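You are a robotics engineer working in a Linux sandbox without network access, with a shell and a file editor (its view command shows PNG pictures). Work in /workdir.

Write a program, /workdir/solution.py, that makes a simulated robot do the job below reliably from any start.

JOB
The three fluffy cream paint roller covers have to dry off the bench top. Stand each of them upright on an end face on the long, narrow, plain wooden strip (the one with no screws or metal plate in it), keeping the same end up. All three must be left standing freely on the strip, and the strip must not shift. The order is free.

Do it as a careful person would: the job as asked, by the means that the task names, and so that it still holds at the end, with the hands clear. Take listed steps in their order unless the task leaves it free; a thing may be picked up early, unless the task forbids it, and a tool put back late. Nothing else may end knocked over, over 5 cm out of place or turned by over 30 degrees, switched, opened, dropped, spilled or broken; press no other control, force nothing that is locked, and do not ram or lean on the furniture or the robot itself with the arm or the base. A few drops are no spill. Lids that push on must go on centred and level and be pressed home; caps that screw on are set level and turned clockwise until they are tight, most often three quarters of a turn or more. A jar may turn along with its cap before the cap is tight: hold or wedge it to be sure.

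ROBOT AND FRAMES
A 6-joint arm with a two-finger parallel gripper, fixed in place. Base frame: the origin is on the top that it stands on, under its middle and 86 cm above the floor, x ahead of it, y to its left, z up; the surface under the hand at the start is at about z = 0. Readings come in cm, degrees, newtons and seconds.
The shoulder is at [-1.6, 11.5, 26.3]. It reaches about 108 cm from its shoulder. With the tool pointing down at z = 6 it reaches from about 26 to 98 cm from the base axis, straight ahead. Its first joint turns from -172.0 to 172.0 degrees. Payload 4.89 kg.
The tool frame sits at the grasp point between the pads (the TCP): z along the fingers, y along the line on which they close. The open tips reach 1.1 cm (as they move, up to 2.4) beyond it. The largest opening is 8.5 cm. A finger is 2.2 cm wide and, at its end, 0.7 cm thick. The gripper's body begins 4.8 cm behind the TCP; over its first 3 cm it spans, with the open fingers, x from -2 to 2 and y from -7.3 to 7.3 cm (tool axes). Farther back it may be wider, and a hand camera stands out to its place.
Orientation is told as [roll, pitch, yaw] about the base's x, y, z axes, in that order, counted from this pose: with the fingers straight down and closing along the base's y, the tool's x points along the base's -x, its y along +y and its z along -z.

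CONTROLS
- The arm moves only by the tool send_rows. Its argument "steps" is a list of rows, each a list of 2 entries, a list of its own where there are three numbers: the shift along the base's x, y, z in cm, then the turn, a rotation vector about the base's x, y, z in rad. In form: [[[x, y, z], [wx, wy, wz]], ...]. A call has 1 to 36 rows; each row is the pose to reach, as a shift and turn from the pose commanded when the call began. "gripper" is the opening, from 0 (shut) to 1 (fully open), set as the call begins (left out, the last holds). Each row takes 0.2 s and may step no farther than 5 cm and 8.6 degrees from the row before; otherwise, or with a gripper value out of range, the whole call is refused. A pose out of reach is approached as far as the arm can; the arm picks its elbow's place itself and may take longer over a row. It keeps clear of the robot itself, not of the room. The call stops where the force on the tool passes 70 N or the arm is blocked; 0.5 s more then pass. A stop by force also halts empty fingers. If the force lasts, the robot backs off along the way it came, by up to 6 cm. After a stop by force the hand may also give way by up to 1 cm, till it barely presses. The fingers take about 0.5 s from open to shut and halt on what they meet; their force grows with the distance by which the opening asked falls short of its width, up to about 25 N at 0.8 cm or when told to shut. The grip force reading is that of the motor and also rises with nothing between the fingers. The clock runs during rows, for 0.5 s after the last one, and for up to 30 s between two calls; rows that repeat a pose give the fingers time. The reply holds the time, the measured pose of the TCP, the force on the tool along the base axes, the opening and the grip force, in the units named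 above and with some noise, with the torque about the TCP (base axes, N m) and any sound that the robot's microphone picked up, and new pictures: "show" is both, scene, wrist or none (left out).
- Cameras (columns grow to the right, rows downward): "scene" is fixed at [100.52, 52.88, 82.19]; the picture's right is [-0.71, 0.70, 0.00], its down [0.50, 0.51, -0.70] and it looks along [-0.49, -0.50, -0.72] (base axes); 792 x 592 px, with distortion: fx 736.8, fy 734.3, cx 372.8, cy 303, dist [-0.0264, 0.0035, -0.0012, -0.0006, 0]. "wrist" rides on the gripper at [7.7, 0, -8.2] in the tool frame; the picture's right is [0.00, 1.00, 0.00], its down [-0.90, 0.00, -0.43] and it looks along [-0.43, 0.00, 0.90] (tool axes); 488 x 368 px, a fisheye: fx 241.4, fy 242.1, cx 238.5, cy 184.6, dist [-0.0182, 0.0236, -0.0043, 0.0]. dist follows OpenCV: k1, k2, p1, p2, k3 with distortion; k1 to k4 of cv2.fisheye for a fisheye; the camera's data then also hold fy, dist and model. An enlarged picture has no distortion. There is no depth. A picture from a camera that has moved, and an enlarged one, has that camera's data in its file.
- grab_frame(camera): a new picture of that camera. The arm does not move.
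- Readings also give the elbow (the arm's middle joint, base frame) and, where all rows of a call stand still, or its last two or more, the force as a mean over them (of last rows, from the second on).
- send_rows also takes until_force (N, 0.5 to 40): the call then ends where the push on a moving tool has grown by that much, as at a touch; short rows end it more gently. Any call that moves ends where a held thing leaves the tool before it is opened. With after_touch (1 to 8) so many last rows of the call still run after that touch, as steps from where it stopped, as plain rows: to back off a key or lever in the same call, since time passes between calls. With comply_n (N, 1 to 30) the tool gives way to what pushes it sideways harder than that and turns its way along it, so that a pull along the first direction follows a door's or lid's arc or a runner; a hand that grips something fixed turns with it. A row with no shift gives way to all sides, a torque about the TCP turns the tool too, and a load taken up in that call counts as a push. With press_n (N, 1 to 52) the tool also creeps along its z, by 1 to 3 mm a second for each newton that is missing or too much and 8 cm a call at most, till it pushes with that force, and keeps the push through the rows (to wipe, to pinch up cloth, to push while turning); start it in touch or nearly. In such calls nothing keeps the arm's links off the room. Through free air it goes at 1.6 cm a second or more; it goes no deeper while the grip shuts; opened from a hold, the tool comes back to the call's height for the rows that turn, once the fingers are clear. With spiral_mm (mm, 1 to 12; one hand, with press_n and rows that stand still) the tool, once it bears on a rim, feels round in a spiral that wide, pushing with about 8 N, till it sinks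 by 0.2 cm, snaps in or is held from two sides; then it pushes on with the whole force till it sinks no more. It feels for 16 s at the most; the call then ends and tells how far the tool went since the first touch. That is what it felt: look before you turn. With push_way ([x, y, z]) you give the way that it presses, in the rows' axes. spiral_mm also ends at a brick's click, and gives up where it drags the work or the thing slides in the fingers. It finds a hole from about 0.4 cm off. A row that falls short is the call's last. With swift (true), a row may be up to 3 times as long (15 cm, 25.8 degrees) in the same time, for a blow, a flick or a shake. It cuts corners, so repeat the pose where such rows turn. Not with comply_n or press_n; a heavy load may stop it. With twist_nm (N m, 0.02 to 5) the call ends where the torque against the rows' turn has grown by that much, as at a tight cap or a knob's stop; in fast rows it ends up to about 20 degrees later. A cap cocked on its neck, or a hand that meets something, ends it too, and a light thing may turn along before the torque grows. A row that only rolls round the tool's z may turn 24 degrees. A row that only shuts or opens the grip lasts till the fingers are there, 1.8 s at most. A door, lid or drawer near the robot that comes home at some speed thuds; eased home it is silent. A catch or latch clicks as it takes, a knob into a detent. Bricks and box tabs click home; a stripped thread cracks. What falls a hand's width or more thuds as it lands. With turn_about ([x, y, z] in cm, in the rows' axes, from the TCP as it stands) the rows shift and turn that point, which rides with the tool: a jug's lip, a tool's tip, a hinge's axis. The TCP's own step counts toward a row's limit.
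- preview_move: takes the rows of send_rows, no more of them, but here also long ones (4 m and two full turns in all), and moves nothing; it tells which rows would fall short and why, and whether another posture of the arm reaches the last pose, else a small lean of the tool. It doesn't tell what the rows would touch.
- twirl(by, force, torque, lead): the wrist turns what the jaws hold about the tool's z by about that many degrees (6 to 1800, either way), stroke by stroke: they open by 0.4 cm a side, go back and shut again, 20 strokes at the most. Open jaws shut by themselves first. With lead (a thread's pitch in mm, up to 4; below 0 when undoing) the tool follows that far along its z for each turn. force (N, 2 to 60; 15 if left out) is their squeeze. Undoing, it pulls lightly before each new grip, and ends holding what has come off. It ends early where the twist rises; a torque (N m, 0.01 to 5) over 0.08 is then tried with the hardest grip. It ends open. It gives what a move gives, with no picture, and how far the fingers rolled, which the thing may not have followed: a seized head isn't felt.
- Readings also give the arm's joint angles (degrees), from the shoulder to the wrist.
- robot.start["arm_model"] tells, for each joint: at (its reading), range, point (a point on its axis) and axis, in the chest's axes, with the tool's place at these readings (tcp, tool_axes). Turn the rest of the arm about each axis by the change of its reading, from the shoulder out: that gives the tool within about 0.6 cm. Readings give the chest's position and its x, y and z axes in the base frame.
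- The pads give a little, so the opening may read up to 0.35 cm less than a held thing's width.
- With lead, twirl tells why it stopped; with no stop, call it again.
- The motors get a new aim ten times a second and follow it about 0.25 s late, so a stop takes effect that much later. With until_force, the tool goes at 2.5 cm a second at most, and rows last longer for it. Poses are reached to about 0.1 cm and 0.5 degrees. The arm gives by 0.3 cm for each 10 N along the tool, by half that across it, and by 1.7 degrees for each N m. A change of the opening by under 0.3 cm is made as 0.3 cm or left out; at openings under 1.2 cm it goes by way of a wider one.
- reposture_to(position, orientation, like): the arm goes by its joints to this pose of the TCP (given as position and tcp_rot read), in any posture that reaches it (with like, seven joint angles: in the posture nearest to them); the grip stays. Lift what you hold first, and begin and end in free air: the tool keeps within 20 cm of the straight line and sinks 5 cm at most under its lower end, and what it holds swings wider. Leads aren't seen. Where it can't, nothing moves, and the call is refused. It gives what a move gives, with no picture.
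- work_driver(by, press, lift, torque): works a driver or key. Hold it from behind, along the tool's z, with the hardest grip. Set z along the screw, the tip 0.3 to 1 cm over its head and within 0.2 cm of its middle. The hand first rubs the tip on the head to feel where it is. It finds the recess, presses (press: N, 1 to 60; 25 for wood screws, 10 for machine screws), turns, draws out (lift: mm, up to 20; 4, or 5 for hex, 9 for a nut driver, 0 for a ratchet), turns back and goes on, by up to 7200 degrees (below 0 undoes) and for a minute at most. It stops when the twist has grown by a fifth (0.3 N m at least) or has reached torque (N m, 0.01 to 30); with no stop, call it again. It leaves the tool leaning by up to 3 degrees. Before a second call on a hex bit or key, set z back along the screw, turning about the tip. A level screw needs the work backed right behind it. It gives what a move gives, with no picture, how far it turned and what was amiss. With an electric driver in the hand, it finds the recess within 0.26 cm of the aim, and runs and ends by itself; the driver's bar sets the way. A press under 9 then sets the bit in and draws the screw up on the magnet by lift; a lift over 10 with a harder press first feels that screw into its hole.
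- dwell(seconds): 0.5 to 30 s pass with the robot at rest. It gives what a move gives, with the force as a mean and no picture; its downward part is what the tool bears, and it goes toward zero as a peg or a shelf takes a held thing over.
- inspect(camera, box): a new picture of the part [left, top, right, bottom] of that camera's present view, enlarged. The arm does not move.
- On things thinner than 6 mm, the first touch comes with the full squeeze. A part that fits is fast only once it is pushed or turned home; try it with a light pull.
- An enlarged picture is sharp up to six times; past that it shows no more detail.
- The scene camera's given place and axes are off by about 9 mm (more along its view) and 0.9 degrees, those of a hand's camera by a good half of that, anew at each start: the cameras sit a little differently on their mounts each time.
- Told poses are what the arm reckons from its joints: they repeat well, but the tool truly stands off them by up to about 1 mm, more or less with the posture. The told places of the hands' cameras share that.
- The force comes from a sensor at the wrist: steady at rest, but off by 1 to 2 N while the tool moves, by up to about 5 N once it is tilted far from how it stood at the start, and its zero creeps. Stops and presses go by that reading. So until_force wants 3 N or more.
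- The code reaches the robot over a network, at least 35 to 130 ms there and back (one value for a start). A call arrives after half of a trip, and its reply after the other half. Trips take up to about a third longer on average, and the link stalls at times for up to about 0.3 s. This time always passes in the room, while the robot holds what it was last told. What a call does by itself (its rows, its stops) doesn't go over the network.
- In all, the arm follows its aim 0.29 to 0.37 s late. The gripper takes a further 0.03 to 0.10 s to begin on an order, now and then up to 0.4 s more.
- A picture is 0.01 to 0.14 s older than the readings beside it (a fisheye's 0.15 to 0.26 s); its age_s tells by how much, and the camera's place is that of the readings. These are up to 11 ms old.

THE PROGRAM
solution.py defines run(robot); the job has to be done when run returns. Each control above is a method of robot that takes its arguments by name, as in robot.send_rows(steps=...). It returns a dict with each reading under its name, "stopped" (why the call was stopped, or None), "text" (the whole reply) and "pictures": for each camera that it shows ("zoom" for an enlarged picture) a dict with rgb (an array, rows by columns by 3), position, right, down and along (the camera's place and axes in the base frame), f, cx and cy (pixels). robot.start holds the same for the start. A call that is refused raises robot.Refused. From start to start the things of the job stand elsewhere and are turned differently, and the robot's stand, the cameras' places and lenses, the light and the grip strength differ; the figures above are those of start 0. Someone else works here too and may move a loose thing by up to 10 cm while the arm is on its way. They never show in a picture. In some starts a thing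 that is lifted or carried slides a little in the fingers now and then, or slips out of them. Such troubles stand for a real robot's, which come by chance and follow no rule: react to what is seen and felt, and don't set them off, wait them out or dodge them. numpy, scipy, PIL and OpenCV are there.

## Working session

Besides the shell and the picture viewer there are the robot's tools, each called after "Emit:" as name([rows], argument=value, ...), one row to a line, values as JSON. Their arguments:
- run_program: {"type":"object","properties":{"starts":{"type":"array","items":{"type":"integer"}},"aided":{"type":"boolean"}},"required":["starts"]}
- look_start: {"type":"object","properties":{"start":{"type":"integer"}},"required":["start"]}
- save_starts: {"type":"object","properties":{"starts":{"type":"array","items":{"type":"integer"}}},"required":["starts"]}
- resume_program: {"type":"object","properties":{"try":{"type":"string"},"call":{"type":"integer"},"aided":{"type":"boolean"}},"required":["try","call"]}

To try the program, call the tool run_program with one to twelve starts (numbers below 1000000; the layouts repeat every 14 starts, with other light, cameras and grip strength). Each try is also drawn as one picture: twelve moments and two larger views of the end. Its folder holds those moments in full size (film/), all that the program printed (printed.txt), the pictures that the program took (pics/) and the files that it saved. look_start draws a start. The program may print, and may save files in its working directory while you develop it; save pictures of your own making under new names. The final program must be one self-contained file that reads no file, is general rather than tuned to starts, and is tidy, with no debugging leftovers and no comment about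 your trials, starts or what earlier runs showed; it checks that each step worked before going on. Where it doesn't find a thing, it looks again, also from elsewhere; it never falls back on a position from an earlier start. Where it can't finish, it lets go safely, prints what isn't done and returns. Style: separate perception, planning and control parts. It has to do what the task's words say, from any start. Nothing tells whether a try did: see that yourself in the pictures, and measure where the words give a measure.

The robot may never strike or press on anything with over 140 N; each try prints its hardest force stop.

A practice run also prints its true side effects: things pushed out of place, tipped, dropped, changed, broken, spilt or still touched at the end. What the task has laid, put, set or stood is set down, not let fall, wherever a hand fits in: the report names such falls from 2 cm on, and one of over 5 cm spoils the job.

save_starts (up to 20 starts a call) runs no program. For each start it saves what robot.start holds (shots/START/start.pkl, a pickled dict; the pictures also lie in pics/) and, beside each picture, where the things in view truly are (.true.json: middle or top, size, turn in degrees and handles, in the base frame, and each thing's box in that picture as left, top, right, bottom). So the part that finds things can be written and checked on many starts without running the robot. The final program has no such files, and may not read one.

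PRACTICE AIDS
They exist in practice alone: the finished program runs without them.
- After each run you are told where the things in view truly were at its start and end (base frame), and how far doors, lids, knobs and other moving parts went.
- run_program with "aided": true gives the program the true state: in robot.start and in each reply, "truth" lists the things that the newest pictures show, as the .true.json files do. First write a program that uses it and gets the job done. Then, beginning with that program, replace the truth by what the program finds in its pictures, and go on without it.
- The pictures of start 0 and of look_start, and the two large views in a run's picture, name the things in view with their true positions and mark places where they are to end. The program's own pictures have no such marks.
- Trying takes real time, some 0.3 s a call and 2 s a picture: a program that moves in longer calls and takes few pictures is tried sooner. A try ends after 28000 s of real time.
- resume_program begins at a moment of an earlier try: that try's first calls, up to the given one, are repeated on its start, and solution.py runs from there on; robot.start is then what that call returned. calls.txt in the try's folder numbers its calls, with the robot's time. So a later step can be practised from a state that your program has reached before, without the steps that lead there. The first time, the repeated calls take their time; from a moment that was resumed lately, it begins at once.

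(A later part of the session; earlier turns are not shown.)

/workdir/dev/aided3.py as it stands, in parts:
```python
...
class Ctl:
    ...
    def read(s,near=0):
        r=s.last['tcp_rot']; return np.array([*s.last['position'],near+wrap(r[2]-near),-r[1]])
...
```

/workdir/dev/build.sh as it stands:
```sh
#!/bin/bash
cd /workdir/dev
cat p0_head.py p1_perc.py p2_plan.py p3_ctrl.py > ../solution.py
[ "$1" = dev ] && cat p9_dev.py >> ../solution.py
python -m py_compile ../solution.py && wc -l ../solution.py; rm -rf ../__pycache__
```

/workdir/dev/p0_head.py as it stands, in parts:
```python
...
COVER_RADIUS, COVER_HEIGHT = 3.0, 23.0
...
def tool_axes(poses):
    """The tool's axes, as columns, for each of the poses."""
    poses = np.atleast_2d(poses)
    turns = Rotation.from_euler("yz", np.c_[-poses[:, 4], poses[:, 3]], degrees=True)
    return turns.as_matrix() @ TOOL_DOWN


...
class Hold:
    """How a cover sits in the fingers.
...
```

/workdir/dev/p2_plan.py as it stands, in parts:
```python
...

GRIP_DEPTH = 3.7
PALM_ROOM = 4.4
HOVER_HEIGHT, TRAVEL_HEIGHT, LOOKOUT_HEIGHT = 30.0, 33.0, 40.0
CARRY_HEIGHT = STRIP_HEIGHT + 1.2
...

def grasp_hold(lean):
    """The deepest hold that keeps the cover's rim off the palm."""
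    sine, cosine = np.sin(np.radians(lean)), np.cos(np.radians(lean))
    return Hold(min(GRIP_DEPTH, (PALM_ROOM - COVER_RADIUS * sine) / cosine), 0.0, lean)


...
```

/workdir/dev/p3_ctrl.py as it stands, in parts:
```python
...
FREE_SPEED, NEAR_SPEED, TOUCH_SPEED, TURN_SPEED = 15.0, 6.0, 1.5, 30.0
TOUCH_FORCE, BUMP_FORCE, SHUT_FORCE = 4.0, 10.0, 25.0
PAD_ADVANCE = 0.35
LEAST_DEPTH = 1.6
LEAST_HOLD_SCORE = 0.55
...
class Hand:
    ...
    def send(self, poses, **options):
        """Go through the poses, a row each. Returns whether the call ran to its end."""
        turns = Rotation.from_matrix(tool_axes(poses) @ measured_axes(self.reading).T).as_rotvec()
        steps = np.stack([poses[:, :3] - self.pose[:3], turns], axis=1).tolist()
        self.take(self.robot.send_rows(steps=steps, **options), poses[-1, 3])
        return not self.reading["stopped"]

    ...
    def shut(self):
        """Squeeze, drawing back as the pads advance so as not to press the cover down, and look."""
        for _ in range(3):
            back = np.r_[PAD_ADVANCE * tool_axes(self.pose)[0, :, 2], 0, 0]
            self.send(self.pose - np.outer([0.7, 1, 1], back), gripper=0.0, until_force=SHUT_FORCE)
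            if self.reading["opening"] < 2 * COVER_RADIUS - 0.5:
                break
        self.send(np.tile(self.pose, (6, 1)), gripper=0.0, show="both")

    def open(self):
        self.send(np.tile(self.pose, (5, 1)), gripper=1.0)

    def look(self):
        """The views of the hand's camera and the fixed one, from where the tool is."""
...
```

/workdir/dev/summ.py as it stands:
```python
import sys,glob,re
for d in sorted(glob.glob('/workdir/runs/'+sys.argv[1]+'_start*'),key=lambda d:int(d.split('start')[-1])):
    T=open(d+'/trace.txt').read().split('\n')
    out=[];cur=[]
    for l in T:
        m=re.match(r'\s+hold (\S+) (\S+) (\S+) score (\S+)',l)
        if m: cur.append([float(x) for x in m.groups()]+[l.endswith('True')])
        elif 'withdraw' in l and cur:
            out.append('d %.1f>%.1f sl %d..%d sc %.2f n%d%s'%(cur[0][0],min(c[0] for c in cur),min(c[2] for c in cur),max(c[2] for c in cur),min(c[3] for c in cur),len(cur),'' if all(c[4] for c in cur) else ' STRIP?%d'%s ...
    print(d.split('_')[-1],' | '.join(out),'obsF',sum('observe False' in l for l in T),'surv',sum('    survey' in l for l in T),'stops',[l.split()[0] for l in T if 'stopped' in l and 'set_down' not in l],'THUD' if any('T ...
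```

View /workdir/runs/013_start1009/film.png

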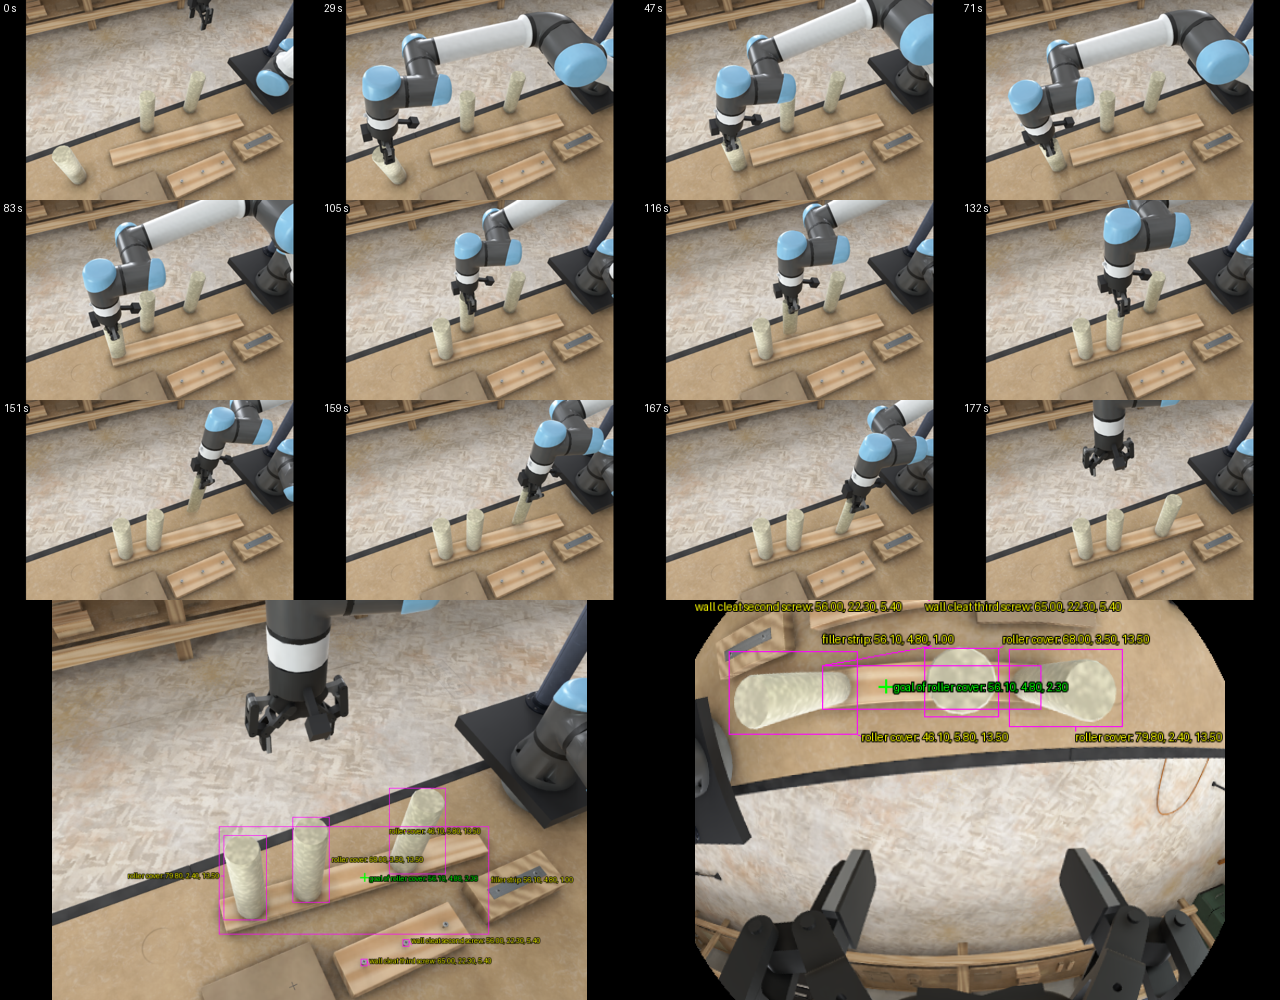

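View /workdir/runs/013_start1006/film.png

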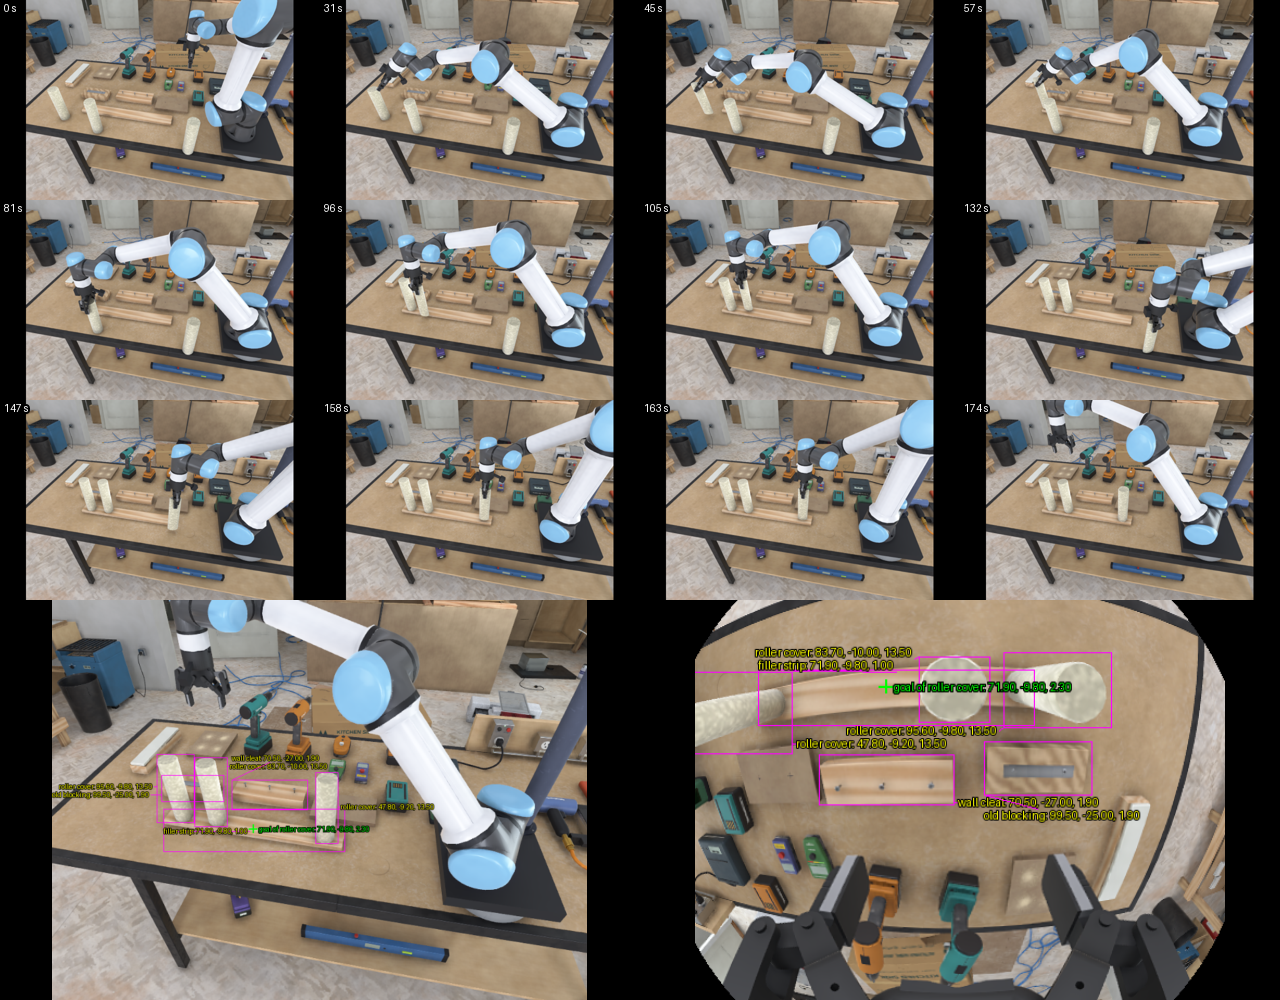

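```bash
cd /workdir && cp solution.py dev/final_v1.py && cat > solution.py <<'EOF'
import numpy as np
def show(tag, r):
    print(tag, r['t'], r['position'], r['tcp_rot'], 'F', r['wrist_force'], 'T', r['ft_torque'], 'open', r['opening'], r['gripper_force'], r['stopped'])
    for t in r.get('truth') or []:
        if t['name']=='roller cover' and abs(t['centre'][0]-r['position'][0])<6: print('    ', t['centre'], t.get('tilt'))
def run(robot):
    show('s', robot.start)
    r = robot.send_rows(steps=[[[0,0,0.35*k],[0,0,0]] for k in (0.7,1,1)], gripper=0.0, until_force=25.0)
    show('shut', r); print(r['text'][:700])
    r = robot.send_rows(steps=[[[0,0,0],[0,0,0]]]*6, gripper=0.0, show='both')
    show('hold', r)
EOF
```

```text
(no output)
```

Emit:
resume_program(try="013_start1009", call=52, aided=true)

```text
start 1009: the program ran to its end; ended at 148 s after 2 calls; force stops 0; side effects: roller cover sl1 is still touched; picture: runs/014_start1009/film.png
truly, at the start (base frame, cm): roller cover middle [44.1, -7.8, 11.5], turned -12.0 degrees; filler strip middle [56.1, 4.8, 1.0], turned 175.0 degrees; roller cover middle [66.7, -6.4, 11.5], turned 177.0 degrees; roller cover middle [99.9, 3.9, 11.5], turned -93.0 degrees
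truly, at the end (base frame, cm): roller cover middle [44.1, -7.7, 11.5], turned -13.0 degrees; filler strip middle [56.1, 4.8, 1.0], turned 175.0 degrees; roller cover middle [68.0, 3.5, 13.5], turned 178.0 degrees; roller cover middle [79.8, 2.4, 13.5], turned -107.0 degrees; wall cleat first screw middle [47.0, 22.3, 5.4], slid to 0.0 (shut 0.0, open 1.6); old blocking second screw middle [32.0, 20.3, 3.9], slid to 1.65 (shut 0.0, open 1.6); wall cleat second screw middle [56.0, 22.3, 5.4], slid to 0.0 (shut 0.0, open 1.6); wall cleat middle [56.0, 22.3, 1.9], turned 0.0 degrees; old blocking middle [27.0, 20.3, 1.9], turned 0.0 degrees; old blocking first screw middle [22.0, 20.3, 3.9], slid to 1.65 (shut 0.0, open 1.6); wall cleat third screw middle [65.0, 22.3, 5.4], slid to 0.0 (shut 0.0, open 1.6)
truly, parts that move: wall cleat third screw slides from 0 (shut) to 16 (open) mm: 0 at the start, 0 to 0 on the way, 0 at the end; wall cleat second screw slides from 0 (shut) to 16 (open) mm: 0 at the start, 0 to 0 on the way, 0 at the end; wall cleat first screw slides from 0 (shut) to 16 (open) mm: 0 at the start, 0 to 0 on the way, 0 at the end; old blocking second screw slides from 0 (shut) to 16 (open) mm: 16.5 at the start, 16.5 to 16.5 on the way, 16.5 at the end; old blocking first screw slides from 0 (shut) to 16 (open) mm: 16.5 at the start, 16.5 to 16.5 on the way, 16.5 at the end
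s 143.6 [44.29, -7.68, 19.27] [0.2, -0.1, -11.6] F [0.4, 0.3, 0.1] T [-0.04, 0.07, 0.02] open 8.51 0.1 None
     [44.1, -7.8, 11.5] 0
shut 145.6 [44.3, -7.71, 19.8] [-0.2, 0.2, -11.6] F [-0.9, 0.5, 6.9] T [0.1, 0.05, 0.01] open 2.72 41.7 None
     [44.1, -7.7, 11.5] 0
t: 145.6
position: [44.3, -7.71, 19.8]
tcp_rot: [-0.2, 0.2, -11.6]
wrist_force: [-0.9, 0.5, 6.9]
ft_torque: [0.1, 0.05, 0.01]
opening: 2.72
gripper_force: 41.7
joint angles: [-31.3, -5.0, 0.0, 133.9, 128.7, 90.3, -19.6]
elbow: [3.2, 2.51, 68.61]
joints allow a turn about the tool's z of: [190.0, -150.0]
chest position: [-0.0, 0.01, 26.31]
chest axes: [[1.0, 0.0, 0.0001], [0.0, 1.0, 0.0], [-0.0001, 0.0, 1.0]]
hold 147.5 [44.31, -7.72, 19.8] [-0.2, 0.3, -11.6] F [-0.9, 0.2, 6.7] T [0.09, 0.03, 0.0] open 2.68 41.2 None
     [44.1, -7.7, 11.5] 0
```

```bash
cd /workdir && cat > solution.py <<'EOF'
def run(robot):
    print(robot.start['text'][:900]); print(robot.start['stopped'])
EOF
```

```text
(no output)
```

Emit:
resume_program(try="013_start1009", call=53, aided=true)

```text
start 1009: the program ran to its end; ended at 145 s after 0 calls; force stops 1, the hardest at 70 N; side effects: roller cover sl1 is still touched; picture: runs/015_start1009/film.png
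truly, at the start (base frame, cm): roller cover middle [44.1, -7.8, 11.5], turned -12.0 degrees; filler strip middle [56.1, 4.8, 1.0], turned 175.0 degrees; roller cover middle [66.7, -6.4, 11.5], turned 177.0 degrees; roller cover middle [99.9, 3.9, 11.5], turned -93.0 degrees
truly, at the end (base frame, cm): roller cover middle [44.3, -7.8, 11.5], turned -12.0 degrees; filler strip middle [56.1, 4.8, 1.0], turned 175.0 degrees; roller cover middle [68.0, 3.5, 13.5], turned 178.0 degrees; roller cover middle [79.8, 2.4, 13.5], turned -107.0 degrees; wall cleat first screw middle [47.0, 22.3, 5.4], slid to 0.0 (shut 0.0, open 1.6); old blocking second screw middle [32.0, 20.3, 3.9], slid to 1.65 (shut 0.0, open 1.6); wall cleat second screw middle [56.0, 22.3, 5.4], slid to 0.0 (shut 0.0, open 1.6); wall cleat middle [56.0, 22.3, 1.9], turned 0.0 degrees; old blocking middle [27.0, 20.3, 1.9], turned 0.0 degrees; old blocking first screw middle [22.0, 20.3, 3.9], slid to 1.65 (shut 0.0, open 1.6); wall cleat third screw middle [65.0, 22.3, 5.4], slid to 0.0 (shut 0.0, open 1.6)
truly, parts that move: wall cleat first screw slides from 0 (shut) to 16 (open) mm: 0 at the start, 0 to 0 on the way, 0 at the end; old blocking second screw slides from 0 (shut) to 16 (open) mm: 16.5 at the start, 16.5 to 16.5 on the way, 16.5 at the end; wall cleat second screw slides from 0 (shut) to 16 (open) mm: 0 at the start, 0 to 0 on the way, 0 at the end; old blocking first screw slides from 0 (shut) to 16 (open) mm: 16.5 at the start, 16.5 to 16.5 on the way, 16.5 at the end; wall cleat third screw slides from 0 (shut) to 16 (open) mm: 0 at the start, 0 to 0 on the way, 0 at the end
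t: 144.9
position: [44.34, -7.74, 19.71]
tcp_rot: [-0.5, 0.0, -11.6]
wrist_force: [-0.4, 0.1, 2.8]
ft_torque: [-0.05, 0.01, 0.0]
opening: 4.52
gripper_force: 4.5
joint angles: [-31.2, -5.0, 0.0, 134.1, 129.3, 90.4, -19.5]
elbow: [3.19, 2.51, 68.61]
joints allow a turn about the tool's z of: [190.0, -150.0]
chest position: [-0.0, 0.01, 26.31]
chest axes: [[1.0, 0.0, 0.0001], [0.0, 1.0, 0.0], [-0.0001, 0.0, 1.0]]
stops so far: 1, the hardest at 70 N
stopped in row 2: the force on the tool passed its limit at 70 N (the readings are from after the stop); the commanded pose is now the measured one
stopped in row 2: the force on the tool passed its limit at 70 N (the readings are from after the stop); the commanded pose is now the measured one
```

```bash
cd /workdir && cat > solution.py <<'EOF'
import numpy as np
from scipy.spatial.transform import Rotation
Z=[0,0,0]
def cover(r):
    return min((t for t in r['truth'] if t['name']=='roller cover'), key=lambda t: np.hypot(t['centre'][0]-r['position'][0], t['centre'][1]-r['position'][1]))
def run(robot):
    rng=np.random.default_rng(1)
    r=robot.start; log=open('exp.txt','w')
    stats={}
    def still(n,**k): return robot.send_rows(steps=[[Z,Z]]*n, **k)
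    for i in range(240):
        scheme='ABCD'[i%4]
        c=cover(r)
        if c['tilt']>3: print('tipped',i); break
        yaw=rng.uniform(-25,5)
        side=np.array([-np.sin(np.radians(yaw)),np.cos(np.radians(yaw)),0]); ahead=np.array([side[1],-side[0],0])
        goal=np.array([c['centre'][0],c['centre'][1],19.3])+side*rng.uniform(-.2,.2)+ahead*rng.uniform(-.2,.2)
        d=goal-r['position']
        w=(Rotation.from_euler('z',yaw,degrees=True)*Rotation.from_euler('xyz',r['tcp_rot'],degrees=True).inv()).as_rotvec()
        r=robot.send_rows(steps=[[(d*k).tolist(),(w*k).tolist()] for k in (.25,.5,.75,1,1)])
        rs=[]
        if scheme=='A':
            rs.append(robot.send_rows(steps=[[[0,0,0.35*k],Z] for k in (0.7,1,1)], gripper=0.0, until_force=25.0))
        elif scheme=='C':
            for g in (6.4,5.8,5.2,4.6,4.0): rs.append(still(1,gripper=g/8.5))
        elif scheme=='D':
            rs.append(still(1,gripper=6.4/8.5))
        rs.append(still(3,gripper=0.0))
        r=rs[-1]; c=cover(r); lat=(np.array(c['centre'])-r['position'])@side
        st=[(k,x['stopped'][:70],x['opening']) for k,x in enumerate(rs) if x['stopped']]
        stats.setdefault(scheme,[]).append((len(st),lat,r['wrist_force'][2],r['opening']))
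        log.write(f"{i} {scheme} lat {lat:.2f} Fz {[x['wrist_force'][2] for x in rs]} op {[x['opening'] for x in rs]} gf {[x['gripper_force'] for x in rs]} {st}\n"); log.flush()
        r=still(3,gripper=1.0)
    for s,v in stats.items():
        v=np.array(v); print(s,len(v),'stops',v[:,0].sum(),'lat sd %.2f max %.2f'%(v[:,1].std(),abs(v[:,1]).max()),'Fz %.1f max %.1f'%(v[:,2].mean(),v[:,2].max()),'op %.2f'%v[:,3].mean())
EOF
```

```text
(no output)
```

Emit:
resume_program(try="013_start1009", call=52, aided=true)

```text
start 1009: the program ran to its end; ended at 2024 s after 1140 calls; force stops 28, the hardest at 70 N; side effects: none; picture: runs/016_start1009/film.png
truly, at the start (base frame, cm): roller cover middle [44.1, -7.8, 11.5], turned -12.0 degrees; filler strip middle [56.1, 4.8, 1.0], turned 175.0 degrees; roller cover middle [66.7, -6.4, 11.5], turned 177.0 degrees; roller cover middle [99.9, 3.9, 11.5], turned -93.0 degrees
truly, at the end (base frame, cm): roller cover middle [31.6, -6.3, 11.5], turned 3.0 degrees; filler strip middle [56.1, 4.8, 1.0], turned 175.0 degrees; roller cover middle [68.0, 3.5, 13.5], turned 178.0 degrees; roller cover middle [79.8, 2.4, 13.5], turned -107.0 degrees; old blocking second screw middle [32.0, 20.3, 3.9], slid to 1.65 (shut 0.0, open 1.6); old blocking middle [27.0, 20.3, 1.9], turned 0.0 degrees; old blocking first screw middle [22.0, 20.3, 3.9], slid to 1.65 (shut 0.0, open 1.6); wall cleat first screw middle [47.0, 22.3, 5.4], slid to 0.0 (shut 0.0, open 1.6); wall cleat second screw middle [56.0, 22.3, 5.4], slid to 0.0 (shut 0.0, open 1.6); wall cleat middle [56.0, 22.3, 1.9], turned 0.0 degrees
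truly, parts that move: wall cleat first screw slides from 0 (shut) to 16 (open) mm: 0 at the start, 0 to 0 on the way, 0 at the end; old blocking second screw slides from 0 (shut) to 16 (open) mm: 16.5 at the start, 16.5 to 16.5 on the way, 16.5 at the end; wall cleat second screw slides from 0 (shut) to 16 (open) mm: 0 at the start, 0 to 0 on the way, 0 at the end; old blocking first screw slides from 0 (shut) to 16 (open) mm: 16.5 at the start, 16.5 to 16.5 on the way, 16.5 at the end; wall cleat third screw slides from 0 (shut) to 16 (open) mm: 0 at the start, 0 to 0 on the way, 0 at the end
A 60 stops 26.0 lat sd 0.05 max 0.17 Fz 9.5 max 22.1 op 2.71
B 60 stops 15.0 lat sd 0.19 max 1.09 Fz 9.1 max 18.7 op 3.11
C 60 stops 50.0 lat sd 0.21 max 1.39 Fz 5.9 max 39.4 op 2.75
D 60 stops 10.0 lat sd 0.27 max 1.15 Fz 12.1 max 21.8 op 2.81
```

```bash
cd /workdir/runs/016_start1009; for s in A B C D; do echo $s 70N: $(grep " $s " exp.txt | grep -c "limit"); done; grep -o "'[^']*'" exp.txt | sed 's/[0-9.]\+/N/g' | sort | uniq -c; head -40 exp.txt | cut -c1-250
```

```text
A 70N: 6
B 70N: 7
C 70N: 5
D 70N: 8
     15 'stopped in row N: the force on the tool changed by as much as was aske'
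     27 'stopped in row N: the force on the tool passed its limit at N N (the '
     59 'stopped in row N: the held thing left the tool; the commanded pose is '
0 A lat 0.00 Fz [6.1, 6.1] op [2.72, 2.72] gf [41.3, 41.3] []
1 B lat -0.10 Fz [9.8] op [2.81] gf [36.6] []
2 C lat 0.01 Fz [1.9, -0.4, 1.5, 2.1, 6.0, 9.2] op [6.32, 5.72, 5.17, 4.32, 4.03, 2.72] gf [2.2, 0.0, 1.7, 5.6, 5.2, 41.1] [(1, 'stopped in row 1: the held thing left the tool; the commanded pose is ', 5.72), (2, 'stopped in row 1: the held thing lef
3 D lat 0.01 Fz [8.4, 3.1] op [6.48, 4.52] gf [1.6, 34.8] [(1, 'stopped in row 2: the force on the tool passed its limit at 70 N (the ', 4.52)]
4 A lat 0.01 Fz [8.6, 8.3] op [2.72, 2.72] gf [42.2, 41.2] []
5 B lat -0.02 Fz [4.7] op [3.4] gf [28.3] [(0, 'stopped in row 1: the force on the tool passed its limit at 70 N (the ', 3.4)]
6 C lat -0.03 Fz [0.0, 0.6, 1.1, 2.3, 3.8, 6.0] op [6.44, 5.69, 5.2, 4.52, 3.92, 2.72] gf [0.3, 2.3, 4.5, 3.5, 5.7, 40.5] [(1, 'stopped in row 1: the held thing left the tool; the commanded pose is ', 5.69), (2, 'stopped in row 1: the held thing left
7 D lat -0.04 Fz [2.8, 16.1] op [6.44, 2.72] gf [0.8, 41.4] [(0, 'stopped in row 1: the force on the tool passed its limit at 70 N (the ', 6.44)]
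8 A lat -0.05 Fz [10.5, 11.1] op [3.44, 2.72] gf [21.2, 40.8] []
9 B lat -0.04 Fz [15.9] op [2.72] gf [41.4] []
10 C lat -0.04 Fz [-0.5, -0.4, 0.2, 0.2, -0.4, -0.8] op [6.16, 5.72, 5.27, 4.61, 4.19, 2.84] gf [2.3, 1.6, 2.3, 4.4, 5.1, 42.1] [(2, 'stopped in row 1: the held thing left the tool; the commanded pose is ', 5.27)]
11 D lat -0.08 Fz [1.7, 5.1] op [6.44, 3.67] gf [1.0, 26.2] [(1, 'stopped in row 1: the force on the tool passed its limit at 70 N (the ', 3.67)]
12 A lat -0.03 Fz [0.7, 11.1] op [4.28, 2.68] gf [17.3, 41.2] [(0, 'stopped in row 3: the force on the tool passed its limit at 70 N (the ', 4.28)]
13 B lat -0.04 Fz [6.9] op [2.95] gf [28.8] [(0, 'stopped in row 3: the held thing left the tool; the commanded pose is ', 2.95)]
14 C lat -0.08 Fz [4.1, 3.9, 7.3, 6.4, 10.0, 15.1] op [6.41, 5.89, 4.91, 4.48, 3.83, 2.65] gf [0.4, 1.7, 3.1, 3.2, 6.5, 42.4] []
15 D lat -0.03 Fz [0.3, -0.1] op [6.44, 2.84] gf [0.7, 40.5] []
16 A lat -0.08 Fz [6.6, 8.9] op [2.75, 2.72] gf [39.3, 42.2] []
17 B lat 1.09 Fz [12.8] op [2.72] gf [39.7] []
18 C lat 0.04 Fz [0.4, 0.3, -0.1, 0.5, 0.9, 3.3] op [6.44, 5.72, 5.17, 4.55, 3.8, 2.75] gf [0.7, 1.6, 2.3, 4.7, 29.5, 43.2] []
19 D lat -0.09 Fz [0.1, 13.7] op [6.41, 2.72] gf [0.2, 40.9] []
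20 A lat -0.07 Fz [11.7, 11.0] op [2.75, 2.72] gf [39.4, 39.9] []
21 B lat -0.02 Fz [3.9] op [2.92] gf [22.7] [(0, 'stopped in row 3: the held thing left the tool; the commanded pose is ', 2.92)]
22 C lat 0.07 Fz [1.4, 1.5, 4.9, 5.8, 6.9, 9.6] op [6.41, 5.83, 5.08, 4.48, 3.92, 2.72] gf [0.2, 0.8, 1.7, 4.1, 6.0, 41.4] [(1, 'stopped in row 1: the held thing left the tool; the commanded pose is ', 5.83), (2, 'stopped in row 1: the held thing lef
23 D lat 0.01 Fz [4.0, 21.8] op [6.44, 2.75] gf [1.2, 41.3] []
24 A lat 0.01 Fz [-0.6, -0.7] op [2.95, 2.84] gf [28.6, 42.0] []
25 B lat -0.08 Fz [12.3] op [2.68] gf [42.2] []
26 C lat -0.11 Fz [0.0, -0.1, -0.1, 0.0, -0.2, -0.3] op [6.28, 5.63, 5.08, 4.55, 3.96, 2.81] gf [1.7, 2.8, 3.1, 4.2, 7.6, 42.0] []
27 D lat -0.05 Fz [-0.2, 9.0] op [6.41, 2.72] gf [0.0, 40.7] []
28 A lat -0.06 Fz [12.0, 12.0] op [2.75, 2.68] gf [39.9, 41.3] []
29 B lat -0.04 Fz [16.6] op [2.72] gf [40.6] []
30 C lat -0.01 Fz [0.1, -0.1, 0.7, 5.3, 2.7, 39.4] op [6.44, 5.8, 5.17, 5.33, 4.16, 2.84] gf [0.6, 2.4, 2.9, 26.9, 6.2, 42.8] [(1, 'stopped in row 1: the held thing left the tool; the commanded pose is ', 5.8)]
31 D lat -0.06 Fz [3.2, 15.8] op [6.41, 2.68] gf [0.0, 41.7] []
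32 A lat -0.07 Fz [7.5, 10.3] op [3.37, 2.72] gf [17.5, 42.0] [(0, 'stopped in row 3: the held thing left the tool; the commanded pose is ', 3.37)]
33 B lat -0.03 Fz [3.7] op [2.65] gf [44.2] [(0, 'stopped in row 3: the held thing left the tool; the commanded pose is ', 2.65)]
34 C lat 0.03 Fz [2.1, 4.0, 5.7, 7.2, 10.0, 10.0] op [6.41, 5.83, 5.08, 4.39, 3.92, 2.72] gf [0.7, 1.2, 2.7, 4.6, 5.0, 40.7] []
35 D lat -0.02 Fz [-0.4, -0.3] op [6.35, 2.81] gf [0.9, 41.2] []
36 A lat 0.07 Fz [12.4, 14.1] op [4.55, 2.72] gf [17.5, 41.8] [(0, 'stopped in row 2: the force on the tool passed its limit at 70 N (the ', 4.55)]
37 B lat -0.01 Fz [17.3] op [2.68] gf [37.9] []
38 C lat 0.06 Fz [-0.6, -0.6, -0.6, -0.5, -0.2, -0.5] op [6.32, 5.6, 5.17, 4.52, 4.16, 2.84] gf [1.1, 2.0, 2.8, 4.3, 6.1, 42.1] []
39 D lat -0.07 Fz [0.6, 11.4] op [6.44, 2.72] gf [0.2, 41.2] []
```

```bash
cd /workdir && cat > solution.py <<'EOF'
import numpy as np
from scipy.spatial.transform import Rotation
Z=[0,0,0]
def cover(r):
    return min((t for t in r['truth'] if t['name']=='roller cover'), key=lambda t: np.hypot(t['centre'][0]-r['position'][0], t['centre'][1]-r['position'][1]))
def run(robot):
    rng=np.random.default_rng(2)
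    r=robot.start; log=open('exp.txt','w')
    stats={}
    def still(n,**k): return robot.send_rows(steps=[[Z,Z]]*n, **k)
    for i in range(300):
        depth=(1.8,2.4,2.9,3.3,3.7)[i%5]
        c=cover(r)
        if c['tilt']>3: print('tipped',i); break
        yaw=rng.uniform(-25,5)
        side=np.array([-np.sin(np.radians(yaw)),np.cos(np.radians(yaw)),0]); ahead=np.array([side[1],-side[0],0])
        goal=np.array([c['centre'][0],c['centre'][1],23-depth])+side*rng.uniform(-.2,.2)+ahead*rng.uniform(-.2,.2)
        for rows in ((.25,.5,.75,1,1),(1,)):
            d=goal-r['position']
            w=(Rotation.from_euler('z',yaw,degrees=True)*Rotation.from_euler('xyz',r['tcp_rot'],degrees=True).inv()).as_rotvec()
            r=robot.send_rows(steps=[[(d*k).tolist(),(w*k).tolist()] for k in rows])
        p=r['position']; rot=r['tcp_rot']
        rs=[still(3,gripper=0.0),still(2,gripper=0.0)]
        r=rs[-1]; c=cover(r); lat=(np.array(c['centre'])-r['position'])@side
        st=[(k,x['stopped'][:70],x['opening']) for k,x in enumerate(rs) if x['stopped'] and 'limit' in x['stopped']]
        stats.setdefault(depth,[]).append((len(st),lat,r['wrist_force'][2],r['opening']))
        log.write(f"{i} {depth} z {p[2]} rot {rot} lat {lat:.2f} Fz {[x['wrist_force'][2] for x in rs]} op {[x['opening'] for x in rs]} gf {[x['gripper_force'] for x in rs]} {st}\n"); log.flush()
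        r=still(3,gripper=1.0)
    for s,v in stats.items():
        v=np.array(v); print(s,len(v),'stops',v[:,0].sum(),'lat sd %.2f max %.2f'%(v[:,1].std(),abs(v[:,1]).max()),'Fz %.1f max %.1f'%(v[:,2].mean(),v[:,2].max()),'op %.2f'%v[:,3].mean())
EOF
```

```text
(no output)
```

Emit:
resume_program(try="013_start1009", call=52, aided=true)

```text
start 1009: the program ran to its end; ended at 2494 s after 1500 calls; force stops 7, the hardest at 70 N; side effects: none; picture: runs/017_start1009/film.png
truly, at the start (base frame, cm): roller cover middle [44.1, -7.8, 11.5], turned -12.0 degrees; filler strip middle [56.1, 4.8, 1.0], turned 175.0 degrees; roller cover middle [66.7, -6.4, 11.5], turned 177.0 degrees; roller cover middle [99.9, 3.9, 11.5], turned -93.0 degrees
truly, at the end (base frame, cm): roller cover middle [30.2, -7.5, 11.5], turned -18.0 degrees; filler strip middle [56.1, 4.8, 1.0], turned 175.0 degrees; roller cover middle [68.0, 3.5, 13.5], turned 178.0 degrees; roller cover middle [79.8, 2.4, 13.5], turned -107.0 degrees; old blocking second screw middle [32.0, 20.3, 3.9], slid to 1.65 (shut 0.0, open 1.6); old blocking first screw middle [22.0, 20.3, 3.9], slid to 1.65 (shut 0.0, open 1.6); old blocking middle [27.0, 20.3, 1.9], turned 0.0 degrees; wall cleat first screw middle [47.0, 22.3, 5.4], slid to 0.0 (shut 0.0, open 1.6); wall cleat second screw middle [56.0, 22.3, 5.4], slid to 0.0 (shut 0.0, open 1.6); wall cleat middle [56.0, 22.3, 1.9], turned 0.0 degrees
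truly, parts that move: wall cleat first screw slides from 0 (shut) to 16 (open) mm: 0 at the start, 0 to 0 on the way, 0 at the end; old blocking second screw slides from 0 (shut) to 16 (open) mm: 16.5 at the start, 16.5 to 16.5 on the way, 16.5 at the end; wall cleat second screw slides from 0 (shut) to 16 (open) mm: 0 at the start, 0 to 0 on the way, 0 at the end; old blocking first screw slides from 0 (shut) to 16 (open) mm: 16.5 at the start, 16.5 to 16.5 on the way, 16.5 at the end; wall cleat third screw slides from 0 (shut) to 16 (open) mm: 0 at the start, 0 to 0 on the way, 0 at the end
1.8 60 stops 0.0 lat sd 0.05 max 0.12 Fz 7.9 max 11.3 op 2.70
2.4 60 stops 0.0 lat sd 0.04 max 0.09 Fz 7.7 max 11.3 op 2.70
2.9 60 stops 0.0 lat sd 0.04 max 0.11 Fz 7.9 max 13.3 op 2.71
3.3 60 stops 0.0 lat sd 0.05 max 0.14 Fz 7.8 max 11.1 op 2.70
3.7 60 stops 7.0 lat sd 0.27 max 1.32 Fz 11.3 max 15.7 op 2.71
```

```bash
cd /workdir && head -12 runs/013_start1004/calls.txt && cat > solution.py <<'EOF'
import numpy as np
from scipy.spatial.transform import Rotation
Z=[0,0,0]
def cover(r):
    return min((t for t in r['truth'] if t['name']=='roller cover'), key=lambda t: np.hypot(t['centre'][0]-r['position'][0], t['centre'][1]-r['position'][1]))
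def run(robot):
    rng=np.random.default_rng(2)
    r=robot.start; log=open('exp.txt','w'); print(r['position'],r['tcp_rot'],r['opening'])
    stats={}
    def still(n,**k): return robot.send_rows(steps=[[Z,Z]]*n, **k)
    def go(r,goal,yaw,lean,n):
        for rows in ([*np.linspace(0,1,n+1)[1:],1],(1,)):
            d=goal-r['position']
            w=(Rotation.from_euler('yz',[-lean,yaw],degrees=True)*Rotation.from_euler('xyz',r['tcp_rot'],degrees=True).inv()).as_rotvec()
            r=robot.send_rows(steps=[[(d*k).tolist(),(w*k).tolist()] for k in rows])
        return r
    for lean in (55,45,35,25,15):
      c=cover(r); r=go(r,np.array([c['centre'][0],c['centre'][1],21.0]),-10,lean,14)
      for i in range(75):
        room=(4.4,4.1,3.8)[i%3]
        depth=min(3.7,(room-3*np.sin(np.radians(lean)))/np.cos(np.radians(lean)))
        c=cover(r)
        if c['tilt']>3: print('tipped',i); break
        yaw=rng.uniform(-20,0)
        side=np.array([-np.sin(np.radians(yaw)),np.cos(np.radians(yaw)),0]); ahead=np.array([side[1],-side[0],0])
        goal=np.array([c['centre'][0],c['centre'][1],23-depth])+side*rng.uniform(-.2,.2)+ahead*rng.uniform(-.2,.2)
        r=go(r,goal,yaw,lean,4)
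        p=r['position']; rot=r['tcp_rot']
        rs=[still(3,gripper=0.0),still(2,gripper=0.0)]
        r=rs[-1]; c=cover(r); lat=(np.array(c['centre'])-r['position'])@side
        st=[(k,x['stopped'][:70],x['opening']) for k,x in enumerate(rs) if x['stopped'] and 'limit' in x['stopped']]
        stats.setdefault((lean,room,round(depth,2)),[]).append((len(st),lat,r['wrist_force'][2],r['opening'],c['tilt']))
        log.write(f"{i} {lean} {room} p {p} rot {rot} lat {lat:.2f} tilt {c['tilt']} Fz {[x['wrist_force'][2] for x in rs]} op {[x['opening'] for x in rs]} gf {[x['gripper_force'] for x in rs]} {st}\n"); log.flush()
        r=still(3,gripper=1.0)
    for s,v in stats.items():
        v=np.array(v); print(*s,len(v),'stops',v[:,0].sum(),'lat sd %.2f max %.2f'%(v[:,1].std(),abs(v[:,1]).max()),'Fz %.1f max %.1f'%(v[:,2].mean(),v[:,2].max()),'op %.2f'%v[:,3].mean(),'tilt',v[:,4].max())
EOF
```

```text
1 2.3 s send_rows
2 9.4 s send_rows
3 13.9 s send_rows
4 18.7 s send_rows
5 25.5 s send_rows
6 28.8 s send_rows
7 33.1 s send_rows
8 35.5 s send_rows
9 37.4 s send_rows
10 39.5 s send_rows
11 41.8 s send_rows
12 43.6 s send_rows
```

Emit:
resume_program(try="013_start1004", call=7, aided=true)

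```text
start 1004: the program ran to its end; ended at 2909 s after 1885 calls; force stops 4, the hardest at 70 N; side effects: none; picture: runs/018_start1004/film.png
truly, at the start (base frame, cm): roller cover middle [92.2, -3.6, 11.5], turned 145.0 degrees; filler strip middle [56.3, -10.0, 1.0], turned 180.0 degrees; roller cover middle [52.1, -1.3, 11.5], turned 6.0 degrees; roller cover middle [37.0, 5.6, 11.5], turned -34.0 degrees
truly, at the end (base frame, cm): roller cover middle [88.8, -3.3, 11.5], turned 162.0 degrees; filler strip middle [56.3, -10.0, 1.0], turned 180.0 degrees; roller cover middle [52.1, -1.3, 11.5], turned 6.0 degrees; roller cover middle [37.0, 5.6, 11.5], turned -34.0 degrees; old blocking second screw middle [84.3, -25.0, 3.9], slid to 1.65 (shut 0.0, open 1.6); old blocking first screw middle [94.3, -25.0, 3.9], slid to 1.65 (shut 0.0, open 1.6); old blocking middle [89.3, -25.0, 1.9], turned 180.0 degrees; wall cleat first screw middle [69.3, -27.0, 5.4], slid to 0.0 (shut 0.0, open 1.6); wall cleat second screw middle [60.3, -27.0, 5.4], slid to 0.0 (shut 0.0, open 1.6); wall cleat middle [60.3, -27.0, 1.9], turned 180.0 degrees
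truly, parts that move: wall cleat first screw slides from 0 (shut) to 16 (open) mm: 0 at the start, 0 to 0 on the way, 0 at the end; wall cleat second screw slides from 0 (shut) to 16 (open) mm: 0 at the start, 0 to 0 on the way, 0 at the end; wall cleat third screw slides from 0 (shut) to 16 (open) mm: 0 at the start, 0 to 0 on the way, 0 at the end; old blocking second screw slides from 0 (shut) to 16 (open) mm: 16.5 at the start, 16.5 to 16.5 on the way, 16.5 at the end; pilot drill direction switch slides from -4 (shut) to 4 (open) mm: -4 at the start, -4 to -4 on the way, -4 at the end; old blocking first screw slides from 0 (shut) to 16 (open) mm: 16.5 at the start, 16.5 to 16.5 on the way, 16.5 at the end
[92.23, -3.5, 19.32] [0.0, -14.9, -2.3] 8.52
55 4.4 3.39 25 stops 0.0 lat sd 0.06 max 0.14 Fz 10.7 max 12.2 op 3.03 tilt 2.0
55 4.1 2.86 25 stops 0.0 lat sd 0.07 max 0.17 Fz 10.8 max 12.4 op 3.02 tilt 2.0
55 3.8 2.34 25 stops 0.0 lat sd 0.09 max 0.17 Fz 10.9 max 11.8 op 3.03 tilt 2.0
45 4.4 3.22 25 stops 0.0 lat sd 0.07 max 0.17 Fz 10.6 max 12.0 op 3.03 tilt 2.0
45 4.1 2.8 25 stops 0.0 lat sd 0.06 max 0.15 Fz 10.2 max 11.5 op 3.04 tilt 2.0
45 3.8 2.37 25 stops 0.0 lat sd 0.07 max 0.16 Fz 10.3 max 12.2 op 3.03 tilt 2.0
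35 4.4 3.27 25 stops 0.0 lat sd 0.04 max 0.11 Fz 10.8 max 12.1 op 3.04 tilt 1.0
35 4.1 2.9 25 stops 0.0 lat sd 0.05 max 0.15 Fz 10.5 max 11.8 op 3.04 tilt 1.0
35 3.8 2.54 25 stops 0.0 lat sd 0.06 max 0.12 Fz 10.2 max 12.3 op 3.03 tilt 1.0
25 4.4 3.46 25 stops 0.0 lat sd 0.06 max 0.14 Fz 10.2 max 12.1 op 3.04 tilt 1.0
25 4.1 3.12 25 stops 0.0 lat sd 0.04 max 0.09 Fz 10.1 max 11.3 op 3.04 tilt 1.0
25 3.8 2.79 25 stops 0.0 lat sd 0.07 max 0.13 Fz 9.9 max 11.7 op 3.04 tilt 1.0
15 4.4 3.7 25 stops 4.0 lat sd 0.09 max 0.33 Fz 11.7 max 13.8 op 3.07 tilt 2.0
15 4.1 3.44 25 stops 0.0 lat sd 0.06 max 0.14 Fz 10.6 max 12.2 op 3.04 tilt 2.0
15 3.8 3.13 25 stops 0.0 lat sd 0.06 max 0.12 Fz 9.9 max 11.4 op 3.04 tilt 1.0
```

```bash
cd /workdir/dev && python - <<'EOF'
def sub(path, old, new):
    s = open(path).read()
    assert s.count(old) == 1, (path, old, s.count(old))
    open(path, 'w').write(s.replace(old, new))
sub('p2_plan.py', '''GRIP_DEPTH = 3.7
PALM_ROOM = 4.4
''', '''# How far below a cover's top it is gripped; its rim has to stay clear of the hand's linkage.
GRIP_DEPTH = 3.2
''')
sub('p2_plan.py', '''def grasp_hold(lean):
    """The deepest hold that keeps the cover's rim off the palm."""
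    sine, cosine = np.sin(np.radians(lean)), np.cos(np.radians(lean))
    return Hold(min(GRIP_DEPTH, (PALM_ROOM - COVER_RADIUS * sine) / cosine), 0.0, lean)
''', '''def grasp_hold(lean):
    """The hold that a well centred grasp with this lean gives."""
    return Hold(GRIP_DEPTH, 0.0, lean)
''')
sub('p3_ctrl.py', '''TOUCH_FORCE, BUMP_FORCE, SHUT_FORCE = 4.0, 10.0, 25.0
PAD_ADVANCE = 0.35
''', '''TOUCH_FORCE, BUMP_FORCE = 4.0, 10.0
''')
sub('p3_ctrl.py', '''        """Squeeze, drawing back as the pads advance so as not to press the cover down, and look."""
        for _ in range(3):
            back = np.r_[PAD_ADVANCE * tool_axes(self.pose)[0, :, 2], 0, 0]
            self.send(self.pose - np.outer([0.7, 1, 1], back), gripper=0.0, until_force=SHUT_FORCE)
            if self.reading["opening"] < 2 * COVER_RADIUS - 0.5:
                break
        self.send(np.tile(self.pose, (6, 1)), gripper=0.0, show="both")
''', '''        """Squeeze until the fingers have come to rest, and look."""
        for _ in range(3):
            if self.send(np.tile(self.pose, (7, 1)), gripper=0.0, show="both"):
                break
''')
EOF
./build.sh dev; grep -l -i "" /dev/null; for p in 008 009 012; do python summ.py $p | cut -c1-230; done
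```

```text
1167 ../solution.py
start1 d 3.3>3.1 sl 14..14 sc 0.99 n11 | d 3.3>3.2 sl 0..0 sc 0.82 n8 | d 3.3>3.3 sl 0..0 sc 0.81 n9 obsF 0 surv 1 stops []  
start2 d 3.3>3.1 sl 12..15 sc 0.92 n12 | d 3.3>3.2 sl 0..1 sc 0.97 n11 | d 3.4>3.3 sl 0..1 sc 0.76 n10 obsF 0 surv 1 stops []  
start3 d 3.0>3.0 sl 24..25 sc 1.17 n10 obsF 0 surv 1 stops []  
start5 d 2.9>-0.7 sl 31..34 sc 0.49 n7 | d 3.0>2.7 sl 24..25 sc 1.11 n11 | d 3.1>3.1 sl 0..0 sc 1.12 n10 | d 3.2>3.0 sl 0..0 sc 1.13 n9 obsF 0 surv 1 stops []  
start6 d 3.0>3.0 sl 24..24 sc 1.24 n10 | d 3.4>3.3 sl -1..0 sc 1.08 n11 | d 3.3>3.1 sl -1..0 sc 1.09 n8 obsF 0 surv 1 stops ['32']  
start7 d 2.9>2.9 sl 38..39 sc 1.12 n14 | d 3.1>3.1 sl -1..0 sc 1.04 n8 | d 3.2>3.0 sl 0..0 sc 1.02 n8 obsF 0 surv 1 stops []  
start8 d 3.0>2.4 sl 43..45 sc 0.58 n14 | d 3.1>3.1 sl 0..0 sc 1.01 n9 | d 3.2>3.2 sl 0..0 sc 0.99 n8 obsF 0 surv 1 stops []  
start9 d 2.9>-1.0 sl 45..46 sc 0.59 n6 | d 2.8>2.8 sl 38..40 sc 1.10 n8 | d 3.0>3.0 sl -1..0 sc 1.04 n11 | d 3.1>1.8 sl -1..0 sc 0.83 n14 obsF 2 surv 1 stops []  
start11 d 3.0>3.0 sl 23..25 sc 1.07 n15 | d 3.2>3.2 sl -1..0 sc 1.16 n11 | d 3.1>3.0 sl 0..1 sc 1.05 n11 obsF 0 surv 1 stops []  
start12 d 2.8>2.8 sl 44..45 sc 1.19 n10 | d 3.2>3.2 sl -1..0 sc 1.02 n9 | d 3.1>3.1 sl 0..0 sc 1.09 n12 obsF 0 surv 1 stops []  
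start15 d 3.1>3.1 sl 14..15 sc 1.15 n12 | d 3.2>3.2 sl -1..0 sc 0.99 n8 | d 3.3>3.3 sl 0..0 sc 1.03 n9 obsF 0 surv 1 stops []  
start19 d 2.9>2.9 sl 34..34 sc 1.36 n13 | d 3.3>3.3 sl 0..0 sc 1.05 n10 | d 3.2>3.2 sl 0..0 sc 1.18 n9 obsF 0 surv 1 stops ['50']  
start3 d 3.1>2.6 sl 23..25 sc 1.37 n9 | d 3.1>3.0 sl -1..0 sc 1.20 n11 | d 3.1>3.1 sl 0..0 sc 1.10 n11 obsF 0 surv 1 stops ['11']  
start5 d 2.9>2.9 sl 32..34 sc 1.28 n13 | d 3.0>3.0 sl -1..0 sc 1.30 n10 | d 3.1>3.1 sl 0..0 sc 1.27 n9 obsF 0 surv 1 stops ['34']  
start6 d 2.9>2.7 sl 23..25 sc 1.31 n9 | d 3.0>2.8 sl 0..1 sc 1.10 n10 | d 3.0>3.0 sl 0..0 sc 1.29 n8 obsF 0 surv 1 stops ['51']  
start8 d 2.8>2.8 sl 42..44 sc 1.33 n14 | d 3.2>2.3 sl 0..1 sc 1.13 n9 | d 3.0>3.0 sl -1..0 sc 1.33 n8 obsF 0 surv 1 stops ['11', '36', '55']  
start9 d 2.9>-0.5 sl 41..44 sc 0.81 n4 | d 2.8>2.8 sl 33..34 sc 1.30 n8 | d 3.0>2.8 sl -1..-1 sc 1.20 n11 | d 3.0>-0.2 sl -1..0 sc 1.04 n4 | d 3.0>2.9 sl -1..0 sc 1.18 n12 obsF 0 surv 1 stops ['44', '66', '81']  
start19 d 2.8>2.8 sl 34..35 sc 1.40 n13 | d 3.1>2.8 sl 0..1 sc 1.23 n10 | d 3.1>3.1 sl 0..0 sc 1.32 n9 obsF 0 surv 1 stops ['55']  
start40 d 2.9>2.9 sl 48..49 sc 1.30 n10 | d 3.0>3.0 sl -1..0 sc 1.21 n10 | d 3.1>3.1 sl 0..0 sc 1.35 n13 obsF 0 surv 1 stops []  
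start41 d 3.1>3.1 sl -1..0 sc 1.32 n11 | d 3.0>3.0 sl -1..0 sc 1.37 n10 | d 3.1>3.1 sl 0..0 sc 1.29 n8 obsF 0 surv 1 stops []  
start42 d 3.0>3.0 sl -1..0 sc 1.36 n9 | d 3.1>3.1 sl 0..0 sc 1.20 n9 | d 3.0>3.0 sl -1..0 sc 1.10 n9 obsF 0 surv 1 stops []  
start43 d 3.1>3.1 sl 14..15 sc 1.46 n12 | d 3.0>3.0 sl 0..0 sc 1.35 n8 | d 3.2>2.9 sl 0..1 sc 1.10 n9 obsF 0 surv 1 stops []  
start44 d 3.3>0.5 sl 12..14 sc 1.46 n5 | d 3.2>2.9 sl -1..0 sc 1.38 n9 | d 3.0>3.0 sl 0..0 sc 1.34 n11 | d 3.1>3.1 sl 0..0 sc 1.24 n10 obsF 0 surv 1 stops []  
start45 d 2.9>2.9 sl 23..24 sc 1.20 n9 | d 3.1>2.8 sl 0..1 sc 1.19 n11 | d 3.0>2.9 sl 0..0 sc 1.05 n11 obsF 0 surv 1 stops []  
start46 d 3.1>3.1 sl -1..0 sc 1.35 n11 | d 3.1>3.0 sl 0..0 sc 1.23 n9 | d 3.0>3.0 sl 0..0 sc 1.29 n10 obsF 0 surv 1 stops []  
start47 d 3.0>2.9 sl 31..34 sc 1.24 n12 | d 2.9>2.9 sl 0..0 sc 1.29 n10 | d 3.0>2.9 sl -1..0 sc 1.36 n9 obsF 0 surv 1 stops []  
start48 d 3.1>2.9 sl 23..24 sc 1.21 n9 | d 2.7>2.7 sl -3..0 sc 1.06 n12 | d 3.0>3.0 sl -1..0 sc 1.20 n7 obsF 0 surv 1 stops []  
start49 d 2.8>2.8 sl 43..44 sc 1.20 n13 | d 3.0>3.0 sl -2..0 sc 1.17 n8 | d 3.0>3.0 sl -1..0 sc 1.22 n8 obsF 0 surv 1 stops []  
start50 d 2.8>2.8 sl 43..44 sc 1.32 n14 | d 3.0>3.0 sl 0..0 sc 1.34 n8 | d 3.0>2.8 sl 0..0 sc 1.29 n8 obsF 0 surv 1 stops []  
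start51 d 2.8>2.8 sl 42..44 sc 1.35 n9 | d 2.9>2.9 sl -1..-1 sc 1.39 n11 | d 3.0>3.0 sl -1..0 sc 1.38 n14 obsF 0 surv 1 stops []  
```

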